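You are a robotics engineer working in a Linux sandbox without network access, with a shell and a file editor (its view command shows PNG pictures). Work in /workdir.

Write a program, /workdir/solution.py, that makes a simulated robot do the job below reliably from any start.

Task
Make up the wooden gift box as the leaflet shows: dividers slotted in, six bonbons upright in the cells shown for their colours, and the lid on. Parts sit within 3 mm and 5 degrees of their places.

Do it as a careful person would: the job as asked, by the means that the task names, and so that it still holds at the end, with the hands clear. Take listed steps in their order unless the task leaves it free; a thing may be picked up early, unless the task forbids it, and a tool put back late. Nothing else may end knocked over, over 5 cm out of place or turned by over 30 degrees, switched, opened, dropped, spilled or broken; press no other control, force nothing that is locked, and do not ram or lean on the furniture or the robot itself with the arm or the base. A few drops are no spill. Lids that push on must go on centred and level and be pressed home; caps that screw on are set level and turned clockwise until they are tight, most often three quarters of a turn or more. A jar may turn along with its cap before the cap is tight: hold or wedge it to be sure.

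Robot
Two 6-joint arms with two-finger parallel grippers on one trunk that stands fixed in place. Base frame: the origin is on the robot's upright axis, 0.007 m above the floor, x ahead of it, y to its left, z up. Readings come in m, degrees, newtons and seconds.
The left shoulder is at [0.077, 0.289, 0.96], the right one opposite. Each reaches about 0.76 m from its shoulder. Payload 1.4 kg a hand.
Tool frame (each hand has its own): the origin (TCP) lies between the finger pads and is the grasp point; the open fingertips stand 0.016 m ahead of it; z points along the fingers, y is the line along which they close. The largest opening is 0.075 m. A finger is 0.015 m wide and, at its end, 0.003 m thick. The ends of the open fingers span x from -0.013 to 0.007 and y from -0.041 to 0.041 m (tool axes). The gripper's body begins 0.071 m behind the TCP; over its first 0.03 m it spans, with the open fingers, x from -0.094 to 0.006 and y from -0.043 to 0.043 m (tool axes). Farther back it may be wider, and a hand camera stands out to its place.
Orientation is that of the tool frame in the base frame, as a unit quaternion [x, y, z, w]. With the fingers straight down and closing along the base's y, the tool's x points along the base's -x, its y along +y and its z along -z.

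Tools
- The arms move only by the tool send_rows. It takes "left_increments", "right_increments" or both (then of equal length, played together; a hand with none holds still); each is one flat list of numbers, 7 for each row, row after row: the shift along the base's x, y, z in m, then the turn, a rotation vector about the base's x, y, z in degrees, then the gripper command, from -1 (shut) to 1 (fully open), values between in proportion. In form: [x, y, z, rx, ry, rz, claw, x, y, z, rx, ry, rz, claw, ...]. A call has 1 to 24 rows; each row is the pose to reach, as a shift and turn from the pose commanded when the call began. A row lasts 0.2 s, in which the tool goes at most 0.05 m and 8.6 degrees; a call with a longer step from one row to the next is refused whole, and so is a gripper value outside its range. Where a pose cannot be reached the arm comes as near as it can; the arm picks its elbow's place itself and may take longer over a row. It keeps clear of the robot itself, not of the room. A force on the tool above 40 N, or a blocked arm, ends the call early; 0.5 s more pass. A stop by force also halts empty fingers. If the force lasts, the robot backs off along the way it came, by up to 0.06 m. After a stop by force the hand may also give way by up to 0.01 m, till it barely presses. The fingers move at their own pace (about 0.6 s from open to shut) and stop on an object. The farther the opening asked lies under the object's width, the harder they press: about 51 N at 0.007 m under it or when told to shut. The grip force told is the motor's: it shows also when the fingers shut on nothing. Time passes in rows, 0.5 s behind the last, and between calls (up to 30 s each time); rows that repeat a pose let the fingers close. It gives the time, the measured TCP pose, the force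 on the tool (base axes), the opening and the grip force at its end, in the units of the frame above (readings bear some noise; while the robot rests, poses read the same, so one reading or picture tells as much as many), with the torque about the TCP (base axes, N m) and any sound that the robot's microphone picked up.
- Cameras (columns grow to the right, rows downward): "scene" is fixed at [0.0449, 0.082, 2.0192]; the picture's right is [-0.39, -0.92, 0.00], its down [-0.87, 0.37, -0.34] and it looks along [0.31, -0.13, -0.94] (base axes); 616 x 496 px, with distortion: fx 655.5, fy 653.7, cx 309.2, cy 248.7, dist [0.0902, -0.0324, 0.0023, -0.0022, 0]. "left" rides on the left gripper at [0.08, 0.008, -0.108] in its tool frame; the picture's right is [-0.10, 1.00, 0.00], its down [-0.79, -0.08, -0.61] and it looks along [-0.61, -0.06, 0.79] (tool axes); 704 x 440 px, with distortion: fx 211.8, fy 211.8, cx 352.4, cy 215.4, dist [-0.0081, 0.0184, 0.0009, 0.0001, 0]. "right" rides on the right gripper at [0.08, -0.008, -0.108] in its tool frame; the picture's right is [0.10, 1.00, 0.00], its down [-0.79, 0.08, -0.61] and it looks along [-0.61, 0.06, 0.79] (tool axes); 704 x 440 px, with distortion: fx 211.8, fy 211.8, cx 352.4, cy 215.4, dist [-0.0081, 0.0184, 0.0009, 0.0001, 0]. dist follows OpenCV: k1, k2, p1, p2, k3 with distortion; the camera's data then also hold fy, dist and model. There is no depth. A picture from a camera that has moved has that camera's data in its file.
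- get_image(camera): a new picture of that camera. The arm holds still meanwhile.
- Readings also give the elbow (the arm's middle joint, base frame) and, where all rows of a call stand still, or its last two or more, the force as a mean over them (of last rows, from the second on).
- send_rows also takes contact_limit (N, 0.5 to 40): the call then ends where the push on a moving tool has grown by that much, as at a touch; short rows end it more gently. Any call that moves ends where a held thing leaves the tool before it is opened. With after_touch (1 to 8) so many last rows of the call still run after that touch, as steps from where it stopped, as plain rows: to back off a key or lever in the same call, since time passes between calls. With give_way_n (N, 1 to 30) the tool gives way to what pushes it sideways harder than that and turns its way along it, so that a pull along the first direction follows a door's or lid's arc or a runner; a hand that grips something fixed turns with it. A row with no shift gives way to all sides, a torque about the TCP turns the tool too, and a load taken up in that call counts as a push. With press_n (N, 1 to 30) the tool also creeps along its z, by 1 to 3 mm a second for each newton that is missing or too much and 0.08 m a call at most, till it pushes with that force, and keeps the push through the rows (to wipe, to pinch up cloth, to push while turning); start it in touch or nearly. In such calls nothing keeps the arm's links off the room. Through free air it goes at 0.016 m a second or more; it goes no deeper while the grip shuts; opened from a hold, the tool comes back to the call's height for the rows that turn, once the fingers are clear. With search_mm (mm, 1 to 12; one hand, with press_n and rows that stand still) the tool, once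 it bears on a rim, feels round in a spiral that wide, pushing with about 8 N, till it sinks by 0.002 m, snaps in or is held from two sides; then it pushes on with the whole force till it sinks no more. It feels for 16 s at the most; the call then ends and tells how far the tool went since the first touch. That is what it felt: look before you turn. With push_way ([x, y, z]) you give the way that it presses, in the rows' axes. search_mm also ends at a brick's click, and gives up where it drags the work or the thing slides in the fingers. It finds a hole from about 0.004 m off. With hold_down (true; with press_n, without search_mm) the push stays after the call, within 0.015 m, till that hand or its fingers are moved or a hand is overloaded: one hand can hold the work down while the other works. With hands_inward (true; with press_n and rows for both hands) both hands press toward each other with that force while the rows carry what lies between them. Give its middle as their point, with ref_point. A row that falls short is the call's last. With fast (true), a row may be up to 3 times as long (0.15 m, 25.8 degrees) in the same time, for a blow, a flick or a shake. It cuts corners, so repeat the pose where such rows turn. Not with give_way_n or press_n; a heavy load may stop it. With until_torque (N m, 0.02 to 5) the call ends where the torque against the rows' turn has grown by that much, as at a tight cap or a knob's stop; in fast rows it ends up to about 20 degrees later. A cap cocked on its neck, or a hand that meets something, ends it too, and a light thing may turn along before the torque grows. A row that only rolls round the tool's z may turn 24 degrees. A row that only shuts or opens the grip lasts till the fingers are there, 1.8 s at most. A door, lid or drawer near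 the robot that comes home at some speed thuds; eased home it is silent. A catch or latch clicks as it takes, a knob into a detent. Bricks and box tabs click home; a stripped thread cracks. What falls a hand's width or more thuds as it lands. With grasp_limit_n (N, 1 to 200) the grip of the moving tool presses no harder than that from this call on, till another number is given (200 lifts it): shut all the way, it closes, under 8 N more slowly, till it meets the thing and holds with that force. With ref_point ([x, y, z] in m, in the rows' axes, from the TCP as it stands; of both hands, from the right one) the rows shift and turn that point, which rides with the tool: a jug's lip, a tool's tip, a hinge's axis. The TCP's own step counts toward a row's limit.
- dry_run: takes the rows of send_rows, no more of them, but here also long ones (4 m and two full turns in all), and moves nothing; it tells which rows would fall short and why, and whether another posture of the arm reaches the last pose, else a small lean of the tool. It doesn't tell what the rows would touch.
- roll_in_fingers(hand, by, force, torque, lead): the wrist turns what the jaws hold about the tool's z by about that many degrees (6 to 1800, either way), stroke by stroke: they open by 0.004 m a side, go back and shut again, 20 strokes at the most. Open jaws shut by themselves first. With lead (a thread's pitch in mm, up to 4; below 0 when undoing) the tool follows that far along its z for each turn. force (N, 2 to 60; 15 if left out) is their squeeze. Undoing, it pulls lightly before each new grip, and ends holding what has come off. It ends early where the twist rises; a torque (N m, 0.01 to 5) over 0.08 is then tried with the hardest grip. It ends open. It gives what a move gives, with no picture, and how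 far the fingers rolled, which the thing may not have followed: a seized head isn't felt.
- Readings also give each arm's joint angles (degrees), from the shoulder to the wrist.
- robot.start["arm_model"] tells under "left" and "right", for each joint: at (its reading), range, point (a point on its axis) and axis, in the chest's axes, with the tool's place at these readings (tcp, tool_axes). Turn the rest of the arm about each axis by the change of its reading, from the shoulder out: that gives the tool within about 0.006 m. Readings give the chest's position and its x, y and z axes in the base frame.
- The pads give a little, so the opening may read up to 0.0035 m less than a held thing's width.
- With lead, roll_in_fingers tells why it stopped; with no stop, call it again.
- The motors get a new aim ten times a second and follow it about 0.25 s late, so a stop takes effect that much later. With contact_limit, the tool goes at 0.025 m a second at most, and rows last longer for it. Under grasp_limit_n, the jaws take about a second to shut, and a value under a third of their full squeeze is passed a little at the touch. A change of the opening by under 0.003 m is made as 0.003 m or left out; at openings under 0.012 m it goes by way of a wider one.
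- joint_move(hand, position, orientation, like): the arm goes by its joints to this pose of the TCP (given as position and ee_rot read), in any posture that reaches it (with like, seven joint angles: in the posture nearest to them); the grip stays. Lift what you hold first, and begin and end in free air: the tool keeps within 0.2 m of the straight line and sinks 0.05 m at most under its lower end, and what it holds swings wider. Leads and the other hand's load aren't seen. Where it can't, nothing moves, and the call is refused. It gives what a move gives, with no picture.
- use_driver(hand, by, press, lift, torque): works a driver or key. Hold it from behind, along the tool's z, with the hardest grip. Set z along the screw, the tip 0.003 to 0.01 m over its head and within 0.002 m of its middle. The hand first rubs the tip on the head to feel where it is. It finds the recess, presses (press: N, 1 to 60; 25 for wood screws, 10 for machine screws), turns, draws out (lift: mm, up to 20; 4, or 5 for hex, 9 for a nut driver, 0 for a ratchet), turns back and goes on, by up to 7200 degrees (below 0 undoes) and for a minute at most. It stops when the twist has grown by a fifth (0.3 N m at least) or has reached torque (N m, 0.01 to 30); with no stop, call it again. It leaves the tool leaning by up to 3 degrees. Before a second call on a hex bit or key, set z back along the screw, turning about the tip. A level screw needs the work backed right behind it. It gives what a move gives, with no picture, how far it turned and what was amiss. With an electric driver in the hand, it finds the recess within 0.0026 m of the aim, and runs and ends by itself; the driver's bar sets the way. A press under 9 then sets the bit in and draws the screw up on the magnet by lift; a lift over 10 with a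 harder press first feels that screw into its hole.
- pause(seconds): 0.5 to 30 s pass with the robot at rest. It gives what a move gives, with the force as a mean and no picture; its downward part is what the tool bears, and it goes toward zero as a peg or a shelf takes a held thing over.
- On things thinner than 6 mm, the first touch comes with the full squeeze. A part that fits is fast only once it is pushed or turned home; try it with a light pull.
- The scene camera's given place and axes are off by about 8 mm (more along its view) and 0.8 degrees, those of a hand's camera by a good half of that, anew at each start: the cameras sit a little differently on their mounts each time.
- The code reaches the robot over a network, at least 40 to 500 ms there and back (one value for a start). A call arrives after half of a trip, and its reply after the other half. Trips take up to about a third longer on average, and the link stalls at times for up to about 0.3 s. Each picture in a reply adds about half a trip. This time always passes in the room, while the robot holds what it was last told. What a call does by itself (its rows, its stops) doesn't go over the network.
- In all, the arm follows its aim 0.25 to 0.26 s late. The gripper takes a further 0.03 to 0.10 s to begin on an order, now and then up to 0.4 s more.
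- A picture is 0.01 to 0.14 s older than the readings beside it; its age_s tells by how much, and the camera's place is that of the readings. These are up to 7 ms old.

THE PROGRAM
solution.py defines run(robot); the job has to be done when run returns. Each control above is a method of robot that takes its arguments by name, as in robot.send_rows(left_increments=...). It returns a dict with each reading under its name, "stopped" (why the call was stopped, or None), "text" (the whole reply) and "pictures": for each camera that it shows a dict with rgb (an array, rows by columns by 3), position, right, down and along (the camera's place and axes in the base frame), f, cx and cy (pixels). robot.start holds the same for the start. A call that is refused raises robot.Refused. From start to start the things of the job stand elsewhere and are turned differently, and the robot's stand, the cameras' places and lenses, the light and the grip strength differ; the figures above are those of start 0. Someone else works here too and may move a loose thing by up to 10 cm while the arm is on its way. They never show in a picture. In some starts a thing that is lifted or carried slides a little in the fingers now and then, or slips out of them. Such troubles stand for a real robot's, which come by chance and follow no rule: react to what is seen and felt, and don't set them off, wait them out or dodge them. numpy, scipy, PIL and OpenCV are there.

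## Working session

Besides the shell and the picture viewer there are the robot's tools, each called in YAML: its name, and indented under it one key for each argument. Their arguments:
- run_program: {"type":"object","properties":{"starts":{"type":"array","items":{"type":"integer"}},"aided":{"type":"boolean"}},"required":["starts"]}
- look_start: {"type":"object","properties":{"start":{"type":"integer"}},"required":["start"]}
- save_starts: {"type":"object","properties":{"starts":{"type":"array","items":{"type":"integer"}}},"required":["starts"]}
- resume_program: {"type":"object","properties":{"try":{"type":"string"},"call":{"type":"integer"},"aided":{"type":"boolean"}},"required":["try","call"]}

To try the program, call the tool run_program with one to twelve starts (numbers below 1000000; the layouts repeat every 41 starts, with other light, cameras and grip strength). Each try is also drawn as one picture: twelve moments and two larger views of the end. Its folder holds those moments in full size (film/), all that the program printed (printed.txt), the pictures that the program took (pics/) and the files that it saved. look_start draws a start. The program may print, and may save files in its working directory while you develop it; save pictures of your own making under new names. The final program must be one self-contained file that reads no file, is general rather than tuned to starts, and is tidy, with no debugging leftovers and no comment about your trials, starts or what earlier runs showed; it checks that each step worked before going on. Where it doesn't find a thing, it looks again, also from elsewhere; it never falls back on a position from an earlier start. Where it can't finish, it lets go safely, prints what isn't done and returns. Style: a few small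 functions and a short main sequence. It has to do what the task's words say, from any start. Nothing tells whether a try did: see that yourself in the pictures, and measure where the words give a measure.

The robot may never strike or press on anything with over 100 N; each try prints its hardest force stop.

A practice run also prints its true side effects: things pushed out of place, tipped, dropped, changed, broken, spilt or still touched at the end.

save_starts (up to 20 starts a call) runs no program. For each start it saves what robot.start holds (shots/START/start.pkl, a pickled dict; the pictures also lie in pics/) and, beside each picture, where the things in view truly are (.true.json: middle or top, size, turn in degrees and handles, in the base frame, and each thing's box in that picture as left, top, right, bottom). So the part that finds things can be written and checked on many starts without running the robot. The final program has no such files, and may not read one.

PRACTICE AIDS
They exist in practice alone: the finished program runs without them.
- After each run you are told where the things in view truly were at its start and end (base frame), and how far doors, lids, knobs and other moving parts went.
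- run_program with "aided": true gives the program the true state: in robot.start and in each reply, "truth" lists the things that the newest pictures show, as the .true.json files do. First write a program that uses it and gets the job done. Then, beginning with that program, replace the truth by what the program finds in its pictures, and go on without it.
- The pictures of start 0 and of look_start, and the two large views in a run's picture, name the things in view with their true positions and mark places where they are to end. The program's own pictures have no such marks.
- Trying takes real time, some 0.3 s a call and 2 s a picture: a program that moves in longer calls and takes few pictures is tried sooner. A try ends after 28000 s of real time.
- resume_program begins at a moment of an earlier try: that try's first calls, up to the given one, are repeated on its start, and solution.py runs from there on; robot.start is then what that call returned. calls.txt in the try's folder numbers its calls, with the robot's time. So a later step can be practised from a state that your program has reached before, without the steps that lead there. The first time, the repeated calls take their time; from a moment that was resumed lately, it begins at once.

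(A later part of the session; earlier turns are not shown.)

View /workdir/tmp/a.png

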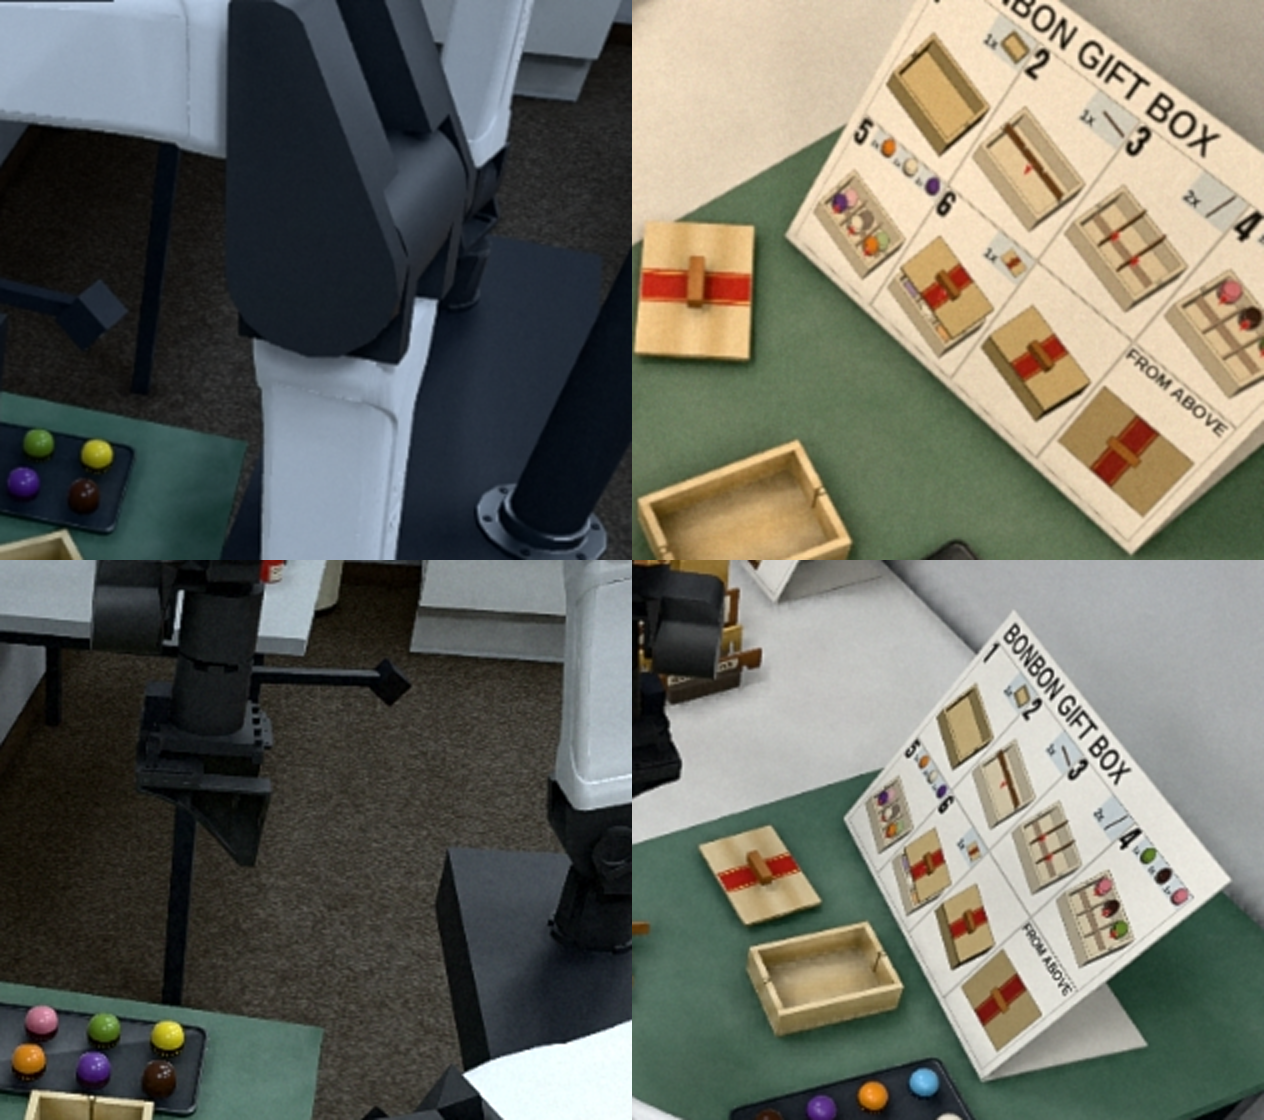

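run_program:
  starts: [354,355,356,357,358,338]
  aided: true

```text
start 354: the program ran to its end; ended at 1312 s after 545 calls; force stops 0; side effects: none; picture: runs/080_start354/film.png
truly, at the start (base frame, m): wooden gift box middle [0.377, 0.028, 0.767], turned -89.0 degrees; long divider middle [0.308, 0.261, 0.768], turned 24.0 degrees; short divider middle [0.324, 0.224, 0.768], turned 24.0 degrees; short divider middle [0.34, 0.187, 0.768], turned 24.0 degrees; brown bonbon middle [0.394, -0.117, 0.764], turned 97.0 degrees; purple bonbon middle [0.452, -0.11, 0.764], turned 97.0 degrees; green bonbon middle [0.458, -0.167, 0.764], turned 97.0 degrees; orange bonbon middle [0.509, -0.103, 0.764], turned 97.0 degrees; pink bonbon middle [0.516, -0.161, 0.764], turned 97.0 degrees; white bonbon middle [0.573, -0.154, 0.764], turned 97.0 degrees; gift box lid middle [0.511, 0.15, 0.761], turned -66.0 degrees; slat rack middle [0.324, 0.224, 0.756], turned -66.0 degrees; yellow bonbon middle [0.401, -0.174, 0.764], turned 97.0 degrees; bonbon dish middle [0.484, -0.135, 0.751], turned -83.0 degrees; blue bonbon middle [0.567, -0.097, 0.764], turned 97.0 degrees
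truly, at the end (base frame, m): wooden gift box middle [0.366, 0.031, 0.767], turned -92.0 degrees; long divider middle [0.366, 0.03, 0.761], turned -92.0 degrees; short divider middle [0.365, 0.008, 0.761], turned -2.0 degrees; short divider middle [0.367, 0.052, 0.761], turned -2.0 degrees; brown bonbon middle [0.343, 0.032, 0.765], turned 10.0 degrees; purple bonbon middle [0.388, -0.014, 0.765], turned -168.0 degrees; green bonbon middle [0.346, 0.078, 0.765], turned -169.0 degrees; orange bonbon middle [0.39, 0.076, 0.765], turned -179.0 degrees; pink bonbon middle [0.343, -0.011, 0.765], turned -170.0 degrees; white bonbon middle [0.388, 0.031, 0.765], turned 102.0 degrees; gift box lid middle [0.511, 0.147, 0.761], turned -67.0 degrees; slat rack middle [0.324, 0.225, 0.756], turned -67.0 degrees; yellow bonbon middle [0.401, -0.174, 0.764], turned 97.0 degrees; bonbon dish middle [0.484, -0.135, 0.751], turned -83.0 degrees; price rail middle [0.585, 0.65, 0.773], turned 7.0 degrees; cross brace middle [0.58, 0.696, 0.779], turned 7.0 degrees
, 0.9, 2.3, 2.2, 1.4, 1.3, 0.3
After. 0.0, 0.3, 0.0, 2.3, 0.8, 2.3, 2.2, 1.4, 1.3
END calls 545 pics 168 t 1312.2 cpu 98

start 355: the program ran to its end; ended at 1144 s after 465 calls; force stops 0; side effects: none; picture: runs/080_start355/film.png
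truly, at the start (base frame, m): wooden gift box middle [0.415, -0.099, 0.76], turned -2.0 degrees; long divider middle [0.405, 0.142, 0.761], turned -25.0 degrees; short divider middle [0.388, 0.106, 0.761], turned -25.0 degrees; short divider middle [0.371, 0.07, 0.761], turned -25.0 degrees; brown bonbon middle [0.339, -0.264, 0.756], turned 84.0 degrees; purple bonbon middle [0.397, -0.271, 0.756], turned 84.0 degrees; green bonbon middle [0.391, -0.329, 0.756], turned 84.0 degrees; orange bonbon middle [0.455, -0.277, 0.756], turned 84.0 degrees; pink bonbon middle [0.448, -0.335, 0.756], turned 84.0 degrees; white bonbon middle [0.506, -0.341, 0.756], turned 84.0 degrees; gift box lid middle [0.599, -0.091, 0.754], turned 62.0 degrees; yellow bonbon middle [0.333, -0.322, 0.756], turned 84.0 degrees; slat rack middle [0.388, 0.106, 0.749], turned -115.0 degrees; bonbon dish middle [0.423, -0.303, 0.744], turned -96.0 degrees; blue bonbon middle [0.512, -0.284, 0.756], turned 84.0 degrees
truly, at the end (base frame, m): wooden gift box middle [0.407, -0.102, 0.76], turned -7.0 degrees; long divider middle [0.407, -0.102, 0.754], turned -7.0 degrees; short divider middle [0.385, -0.099, 0.754], turned -97.0 degrees; short divider middle [0.429, -0.104, 0.754], turned 83.0 degrees; brown bonbon middle [0.41, -0.079, 0.757], turned 163.0 degrees; purple bonbon middle [0.359, -0.118, 0.757], turned 73.0 degrees; green bonbon middle [0.454, -0.085, 0.757], turned 72.0 degrees; orange bonbon middle [0.449, -0.129, 0.757], turned 73.0 degrees; pink bonbon middle [0.367, -0.074, 0.757], turned 73.0 degrees; white bonbon middle [0.404, -0.124, 0.757], turned 163.0 degrees; gift box lid middle [0.605, -0.09, 0.754], turned 62.0 degrees; yellow bonbon middle [0.333, -0.322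, 0.756], turned 84.0 degrees; bonbon dish middle [0.423, -0.303, 0.744], turned -96.0 degrees; blue bonbon middle [0.512, -0.284, 0.756], turned 84.0 degrees; slat rack middle [0.388, 0.106, 0.749], turned -116.0 degrees
, 0.9, 1.2, 0.7, 0.5, 1.7, 0.5
After. 0.3, 0.0, 0.3, 0.2, 0.5, 1.1, 1.2, 0.7, 1.9
END calls 465 pics 145 t 1144.0 cpu 97

start 356: the program ran to its end; ended at 1058 s after 487 calls; force stops 0; side effects: none; picture: runs/080_start356/film.png
truly, at the start (base frame, m): wooden gift box middle [0.432, 0.064, 0.751], turned 104.0 degrees; long divider middle [0.527, 0.332, 0.752], turned 28.0 degrees; short divider middle [0.546, 0.297, 0.752], turned 28.0 degrees; short divider middle [0.565, 0.261, 0.752], turned 28.0 degrees; brown bonbon middle [0.438, -0.137, 0.748], turned 105.0 degrees; purple bonbon middle [0.494, -0.121, 0.748], turned 105.0 degrees; green bonbon middle [0.509, -0.178, 0.748], turned 105.0 degrees; orange bonbon middle [0.55, -0.106, 0.748], turned 105.0 degrees; pink bonbon middle [0.565, -0.162, 0.748], turned 105.0 degrees; white bonbon middle [0.621, -0.147, 0.748], turned 105.0 degrees; gift box lid middle [0.59, 0.078, 0.745], turned 88.0 degrees; slat rack middle [0.546, 0.297, 0.74], turned -62.0 degrees; yellow bonbon middle [0.453, -0.193, 0.748], turned 105.0 degrees; bonbon dish middle [0.529, -0.142, 0.735], turned -75.0 degrees; blue bonbon middle [0.606, -0.091, 0.748], turned 105.0 degrees
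truly, at the end (base frame, m): wooden gift box middle [0.42, 0.072, 0.751], turned 105.0 degrees; long divider middle [0.42, 0.072, 0.745], turned -75.0 degrees; short divider middle [0.426, 0.051, 0.745], turned 15.0 degrees; short divider middle [0.414, 0.094, 0.745], turned 15.0 degrees; brown bonbon middle [0.397, 0.066, 0.749], turned 121.0 degrees; purple bonbon middle [0.454, 0.034, 0.749], turned -153.0 degrees; green bonbon middle [0.386, 0.11, 0.749], turned -154.0 degrees; orange bonbon middle [0.429, 0.123, 0.749], turned -154.0 degrees; pink bonbon middle [0.41, 0.024, 0.749], turned -153.0 degrees; white bonbon middle [0.441, 0.078, 0.749], turned 116.0 degrees; gift box lid middle [0.592, 0.077, 0.745], turned 89.0 degrees; yellow bonbon middle [0.453, -0.193, 0.748], turned 105.0 degrees; slat rack middle [0.546, 0.297, 0.74], turned -62.0 degrees; bonbon dish middle [0.529, -0.142, 0.735], turned -75.0 degrees
, 1.6, 0.7, 1.5, 0.2, 1.5, 0.5
After. 0.0, 0.3, 0.3, 1.1, 1.6, 0.8, 1.5, 0.1, 1.4
END calls 487 pics 152 t 1058.2 cpu 85

start 357: the program ran to its end; ended at 1016 s after 452 calls; force stops 0; side effects: none; picture: runs/080_start357/film.png
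truly, at the start (base frame, m): wooden gift box middle [0.46, 0.114, 0.766], turned 129.0 degrees; long divider middle [0.488, 0.344, 0.767], turned 16.0 degrees; short divider middle [0.499, 0.305, 0.767], turned 16.0 degrees; short divider middle [0.51, 0.267, 0.767], turned 16.0 degrees; brown bonbon middle [0.454, -0.083, 0.763], turned 92.0 degrees; purple bonbon middle [0.512, -0.081, 0.763], turned 92.0 degrees; green bonbon middle [0.514, -0.139, 0.763], turned 92.0 degrees; orange bonbon middle [0.57, -0.079, 0.763], turned 92.0 degrees; pink bonbon middle [0.571, -0.137, 0.763], turned 92.0 degrees; white bonbon middle [0.629, -0.135, 0.763], turned 92.0 degrees; gift box lid middle [0.639, 0.259, 0.76], turned -93.0 degrees; slat rack middle [0.499, 0.305, 0.755], turned -74.0 degrees; yellow bonbon middle [0.456, -0.141, 0.763], turned 92.0 degrees
truly, at the end (base frame, m): wooden gift box middle [0.417, 0.082, 0.766], turned 62.0 degrees; long divider middle [0.417, 0.082, 0.76], turned -118.0 degrees; short divider middle [0.406, 0.062, 0.76], turned -29.0 degrees; short divider middle [0.427, 0.102, 0.76], turned -28.0 degrees; brown bonbon middle [0.398, 0.093, 0.764], turned 61.0 degrees; purple bonbon middle [0.416, 0.032, 0.764], turned 152.0 degrees; green bonbon middle [0.418, 0.133, 0.764], turned 150.0 degrees; orange bonbon middle [0.459, 0.111, 0.764], turned 120.0 degrees; pink bonbon middle [0.376, 0.053, 0.764], turned 152.0 degrees; white bonbon middle [0.438, 0.072, 0.764], turned 74.0 degrees; gift box lid middle [0.641, 0.258, 0.76], turned -93.0 degrees; slat rack middle [0.499, 0.305, 0.755], turned -74.0 degrees; yellow bonbon middle [0.456, -0.141, 0.763], turned 92.0 degrees; bonbon dish middle [0.542, -0.109, 0.75], turned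 -88.0 degrees
, 1.1, 0.7, 0.9, 1.0, 0.2, 0.3
After. 0.0, 0.6, 0.0, 0.8, 1.4, 0.7, 0.9, 1.0, 0.3
END calls 452 pics 142 t 1016.2 cpu 79

start 358: the program ran to its end; ended at 917 s after 415 calls; force stops 0; side effects: none; picture: runs/080_start358/film.png
truly, at the start (base frame, m): wooden gift box middle [0.393, 0.025, 0.764], turned 18.0 degrees; long divider middle [0.289, 0.291, 0.765], turned -6.0 degrees; short divider middle [0.285, 0.252, 0.765], turned -6.0 degrees; short divider middle [0.281, 0.212, 0.765], turned -6.0 degrees; brown bonbon middle [0.273, -0.135, 0.76], turned 91.0 degrees; purple bonbon middle [0.331, -0.133, 0.76], turned 91.0 degrees; green bonbon middle [0.332, -0.191, 0.76], turned 91.0 degrees; orange bonbon middle [0.389, -0.132, 0.76], turned 91.0 degrees; pink bonbon middle [0.39, -0.19, 0.76], turned 91.0 degrees; white bonbon middle [0.448, -0.189, 0.76], turned 91.0 degrees; gift box lid middle [0.46, 0.282, 0.758], turned -121.0 degrees; bonbon dish middle [0.361, -0.162, 0.748], turned -89.0 degrees; yellow bonbon middle [0.274, -0.193, 0.76], turned 91.0 degrees; slat rack middle [0.285, 0.252, 0.753], turned -96.0 degrees; blue bonbon middle [0.447, -0.131, 0.76], turned 91.0 degrees; gift box leaflet middle [0.681, 0.057, 0.876], turned -90.0 degrees
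truly, at the end (base frame, m): wooden gift box middle [0.381, 0.026, 0.764], turned 18.0 degrees; long divider middle [0.381, 0.026, 0.758], turned 18.0 degrees; short divider middle [0.36, 0.019, 0.758], turned -72.0 degrees; short divider middle [0.402, 0.033, 0.758], turned -72.0 degrees; brown bonbon middle [0.374, 0.047, 0.761], turned 74.0 degrees; purple bonbon middle [0.345, -0.009, 0.761], turned 104.0 degrees; green bonbon middle [0.416, 0.061, 0.761], turned 104.0 degrees; orange bonbon middle [0.431, 0.018, 0.761], turned 109.0 degrees; pink bonbon middle [0.333, 0.034, 0.761], turned 104.0 degrees; white bonbon middle [0.388, 0.006, 0.761], turned -167.0 degrees; gift box lid middle [0.46, 0.282, 0.758], turned -121.0 degrees; slat rack middle [0.285, 0.251, 0.753], turned -95.0 degrees; yellow bonbon middle [0.274, -0.193, 0.76], turned 91.0 degrees; bonbon dish middle [0.361, -0.162, 0.748], turned -89.0 degrees; blue bonbon middle [0.447, -0.131, 0.76], turned 91.0 degrees; price rail middle [0.569, 0.623, 0.77], turned 2.0 degrees
6, 1.2, 0.8, 0.1, 1.6, 1.2, 0.6
After. 0.0, 0.0, 0.3, 0.6, 1.1, 0.9, 0.3, 1.8, 1.4
END calls 415 pics 136 t 916.7 cpu 92

start 338: the program ran to its end; ended at 1342 s after 664 calls; force stops 0; side effects: none; picture: runs/080_start338/film.png
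truly, at the start (base frame, m): wooden gift box middle [0.455, 0.096, 0.75], turned -180.0 degrees; long divider middle [0.475, 0.307, 0.751], turned 2.0 degrees; short divider middle [0.476, 0.267, 0.751], turned 2.0 degrees; short divider middle [0.478, 0.227, 0.751], turned 2.0 degrees; brown bonbon middle [0.382, -0.107, 0.746], turned 82.0 degrees; purple bonbon middle [0.439, -0.115, 0.746], turned 82.0 degrees; green bonbon middle [0.431, -0.173, 0.746], turned 82.0 degrees; orange bonbon middle [0.496, -0.123, 0.746], turned 82.0 degrees; pink bonbon middle [0.489, -0.181, 0.746], turned 82.0 degrees; white bonbon middle [0.546, -0.189, 0.746], turned 82.0 degrees; gift box lid middle [0.605, 0.228, 0.744], turned -97.0 degrees; slat rack middle [0.476, 0.267, 0.739], turned -88.0 degrees; yellow bonbon middle [0.374, -0.165, 0.746], turned 82.0 degrees; bonbon dish middle [0.464, -0.148, 0.734], turned -98.0 degrees
truly, at the end (base frame, m): wooden gift box middle [0.452, 0.116, 0.75], turned 177.0 degrees; long divider middle [0.452, 0.116, 0.744], turned -3.0 degrees; short divider middle [0.43, 0.118, 0.744], turned -94.0 degrees; short divider middle [0.474, 0.115, 0.744], turned -95.0 degrees; brown bonbon middle [0.452, 0.138, 0.747], turned 17.0 degrees; purple bonbon middle [0.405, 0.097, 0.747], turned 88.0 degrees; green bonbon middle [0.497, 0.136, 0.747], turned 148.0 degrees; orange bonbon middle [0.494, 0.092, 0.747], turned 82.0 degrees; pink bonbon middle [0.409, 0.141, 0.747], turned 74.0 degrees; white bonbon middle [0.451, 0.094, 0.747], turned 164.0 degrees; gift box lid middle [0.606, 0.222, 0.744], turned -96.0 degrees; slat rack middle [0.476, 0.267, 0.739], turned -88.0 degrees; yellow bonbon middle [0.374, -0.165, 0.746], turned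 82.0 degrees; bonbon dish middle [0.464, -0.148, 0.734], turned -98.0 degrees; blue bonbon middle [0.554, -0.131, 0.746], turned 82.0 degrees
 1.4, 0.8, 1.5, 0.5, 1.7, 0.2
After. 0.0, 0.3, 1.2, 0.5, 1.3, 0.8, 1.7, 0.5, 1.3
END calls 664 pics 202 t 1341.6 cpu 105
```

```bash
cd /workdir; cat src/*.py > solution.py; cmp solution.py tmp/sol_079.py && echo restored; for d in runs/080_*; do echo $d; grep -v '^ ' $d/out.txt | cut -c1-150 | grep -v END; done; grep -E 'PICK|BACK|SEEK|CARRY|SEAT' runs/080_start338/out.txt | cut -c1-130 | sed -n 7,48p
```

```text
restored
runs/080_start338
Trying again: the box has come up with the fingers
Trying again: the short divider has slid in the fingers
Trying again: the left hand was stopped: stopped in row 17 (left hand): the held thing left the tool; the commanded pose is now the measured one
Trying again: the tipped bonbon is not where it was
Done.  0.0, 0.6, 1.5, 0.6, 1.4, 0.8, 1.5, 0.5, 1.7, 0.2
After. 0.0, 0.3, 1.2, 0.5, 1.3, 0.8, 1.7, 0.5, 1.3
runs/080_start354
Trying again: the right hand was stopped: stopped in row 7 (right hand): the held thing left the tool; the commanded pose is now the measured one
Done.  0.0, 0.0, 0.3, 2.3, 0.9, 2.3, 2.2, 1.4, 1.3, 0.3
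After. 0.0, 0.3, 0.0, 2.3, 0.8, 2.3, 2.2, 1.4, 1.3
runs/080_start355
Done.  0.0, 0.3, 0.3, 0.4, 0.9, 1.2, 0.7, 0.5, 1.7, 0.5
After. 0.3, 0.0, 0.3, 0.2, 0.5, 1.1, 1.2, 0.7, 1.9
runs/080_start356
Done.  0.0, 0.3, 0.3, 1.1, 1.6, 0.7, 1.5, 0.2, 1.5, 0.5
After. 0.0, 0.3, 0.3, 1.1, 1.6, 0.8, 1.5, 0.1, 1.4
runs/080_start357
Trying again: the box is not where it was
Done.  0.3, 1.2, 0.3, 0.8, 1.1, 0.7, 0.9, 1.0, 0.2, 0.3
After. 0.0, 0.6, 0.0, 0.8, 1.4, 0.7, 0.9, 1.0, 0.3
runs/080_start358
Trying again: the right hand was stopped: stopped in row 7 (right hand): the held thing left the tool; the commanded pose is now the measured one
Done.  0.0, 0.3, 0.3, 0.6, 1.2, 0.8, 0.1, 1.6, 1.2, 0.6
After. 0.0, 0.0, 0.3, 0.6, 1.1, 0.9, 0.3, 1.8, 1.4
 PICK #115 green bonbon left at [ 439.2 -176.4  728.2] tilt 30 yaw -70 to yaw -1 roll 8
 BACK #153
 SEAT #173 green bonbon 0.5 [-0.4  0.2] T[-1.2  0.1 -0.5] 0 0.98
 SEAT #177 long divider 0.0 [ 0.  0.  0.  0.  0. -0.] T[-0. -0.  0.] 0 0.00
 SEAT #179 short divider 0.0 [ 0.  0.  0.  0. -0. -0.] T[-0.2  0.2  0. ] 0 0.00
 SEAT #182 short divider 0.3 [-0.   0.   0.  -0.  -0.   0.3] T[ 0.2 -0.2  0. ] 0 0.00
 SEAT #184 green bonbon 0.5 [-0.3  0.2] T[-1.2  0.1 -0.5] 0 1.00
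 PICK #184 brown bonbon left at [ 388.6 -108.8  728.2] tilt 15 yaw -31 to yaw -92 roll 0
 SEAT #221 brown bonbon 1.7 [ 2.2 -2.4] T[ 0.5 -0.8 -0.5] 0 1.00
 SEAT #224 long divider 0.0 [ 0. -0. -0.  0.  0. -0.] T[-0. -0.  0.] 0 0.00
 SEAT #226 short divider 5.7 [ 0.   0.   0.  -0.   0.   4.8] T[-0.2  0.2  0. ] 1 0.00
 PICK #226 short divider left at [430.2 107.  730.7] tilt 20 yaw -88 to yaw -92 roll 0
 BACK #239
 SEAT #272 short divider 0.0 [ 0.  0. -0. -0. -0.  0.] T[-0.1  0.1  0. ] 0 0.00
 SEAT #274 long divider 0.3 [ 0.  -0.   0.   0.  -0.  -0.2] T[0. 0. 0.] 0 0.00
 SEAT #276 short divider 0.3 [-0.  -0.   0.   0.  -0.  -0.3] T[-0.1  0.1  0. ] 0 0.00
 SEAT #279 short divider 3.0 [ 0.  -0.   0.  -0.  -0.  -2.5] T[ 0.1 -0.1  0. ] 0 0.00
 PICK #279 short divider left at [474.2 108.8 731.7] tilt 20 yaw -97 to yaw -95 roll 0
 SEAT #309 short divider 0.3 [ 0.   0.   0.  -0.   0.   0.2] T[-0.2 -0.2  0. ] 0 0.00
 SEAT #313 long divider 0.0 [ 0.  0.  0. -0.  0. -0.] T[0. 0. 0.] 0 0.00
 SEAT #315 short divider 0.3 [-0.   0.  -0.   0.   0.  -0.3] T[0.2 0.2 0. ] 0 0.00
 SEAT #318 short divider 0.3 [-0.   0.   0.   0.  -0.   0.2] T[-0.2 -0.2  0. ] 0 0.00
 SEAT #320 green bonbon 0.6 [-0.3  0.1] T[-0.5 -0.1 -0.5] 0 1.00
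 SEAT #322 brown bonbon 1.6 [ 0.5 -1.6] T[ 0.5 -1.2 -0.5] 0 0.91
 PICK #322 pink bonbon right at [ 496.3 -183.9  728.2] tilt 20 yaw 5 to yaw -3 roll 8
 SEAT #351 pink bonbon 0.7 [0.7 0.3] T[ 1.1  0.3 -0.5] 0 1.00
 PICK #351 orange bonbon left at [ 504.  -126.2  728.2] tilt 30 yaw -25 to yaw -3 roll -8
 BACK #365
 SEEK #369 or [497  91] ('ti', [497, 90, 87], 'boxed') 0.97 t88 ('T', [491, 88, 749], 88)
 CARRY tipped bonbon [497  90  87] [397 239 119]
 PICK #369 tipped bonbon left at [497.6  90.8 731.6] tilt -20 yaw -93 to yaw 177 roll 8
 BACK #419
 SEEK #422 or [397 239] ('ti', [375, 277, -59], '') 1.21 t88 ('T', [370, 274, 744], 88)
 CARRY tipped bonbon [375 277 -59] [ 379  293 -105]
 PICK #422 tipped bonbon left at [375.4 277.3 730.3] tilt 0 yaw 30 to yaw 87 roll 0
 PICK #458 tipped bonbon left at [379.  296.4 729.2] tilt -38 yaw 75 to yaw 177 roll 0
 SEEK #476 or [380 296] ('or', [384, 300, 45], '') 1.33 t0 ('T', [381, 299, 742], 0)
 PICK #476 orange bonbon left at [384.7 300.4 728.6] tilt 15 yaw 1 to yaw -3 roll -8
 SEAT #505 orange bonbon 1.5 [-1.4  0.5] T[-1.2  0.7 -0.5] 0 1.00
 SEAT #507 long divider 0.0 [ 0. -0.  0. -0. -0. -0.] T[0. 0. 0.] 0 0.00
 SEAT #509 short divider 0.0 [ 0.  0. -0. -0.  0.  0.] T[-0.8  0.1  0. ] 0 0.00
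 SEAT #512 short divider 2.4 [ 0.  0. -0. -0. -0. -2.] T[-1.2 -0.2  0. ] 0 0.00
```

```bash
cd /workdir; cmp solution.py tmp/sol_079.py && cmp solution.py runs/079_start344/solution.py && echo "same file as tried"; python3 -c "import solution"; grep -n -E "open\(|truth|pickle|REC|start [0-9]|sleep" solution.py; grep -n "print(" solution.py
cd dev; cat > t175.py <<'E'
"""every hand picture of a run, cropped round the fingertips"""
import sys,glob,os,cv2,numpy as np
rows=[]
for run in sys.argv[1:]:
    d='/workdir/runs/'+run
    calls=[int(l.split()[0]) for l in open(d+'/calls.txt') if 'get_image' in l]
    files=[f for f in sorted(glob.glob(d+'/pics/*.png'),key=lambda f:int(os.path.basename(f).split('_')[0])) if '/000_' not in f]
    ims=[]
    for n,f in list(zip(calls,files))[40:]:
        im=cv2.resize(cv2.imread(f)[60:250,250:450],(100,95),interpolation=cv2.INTER_AREA); im=np.uint8(255*(im/255)**.7)
        cv2.putText(im,f"{n}{os.path.basename(f).split('_')[1][0]}",(2,11),0,.4,(0,255,255),1); ims.append(im)
    while len(ims)%18: ims.append(ims[0]*0)
    rows+=[np.hstack(ims[i:i+18]) for i in range(0,len(ims),18)]+[np.full((10,1800,3),255,np.uint8)]
cv2.imwrite('/workdir/tmp/a.png',np.vstack(rows))
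E
python3 t175.py 079_start351 079_start352
```

```text
same file as tried
1636:            print("Trying again:", trouble)
1715:        print("Done. Seen off their places by:", ", ".join(f"{p.name} {p.error:.1f}" for p in bench.parts))
1717:        print(f"Stopping, as {reason}. Not in place:", ", ".join(p.name for p in bench.parts if not p.done))
```

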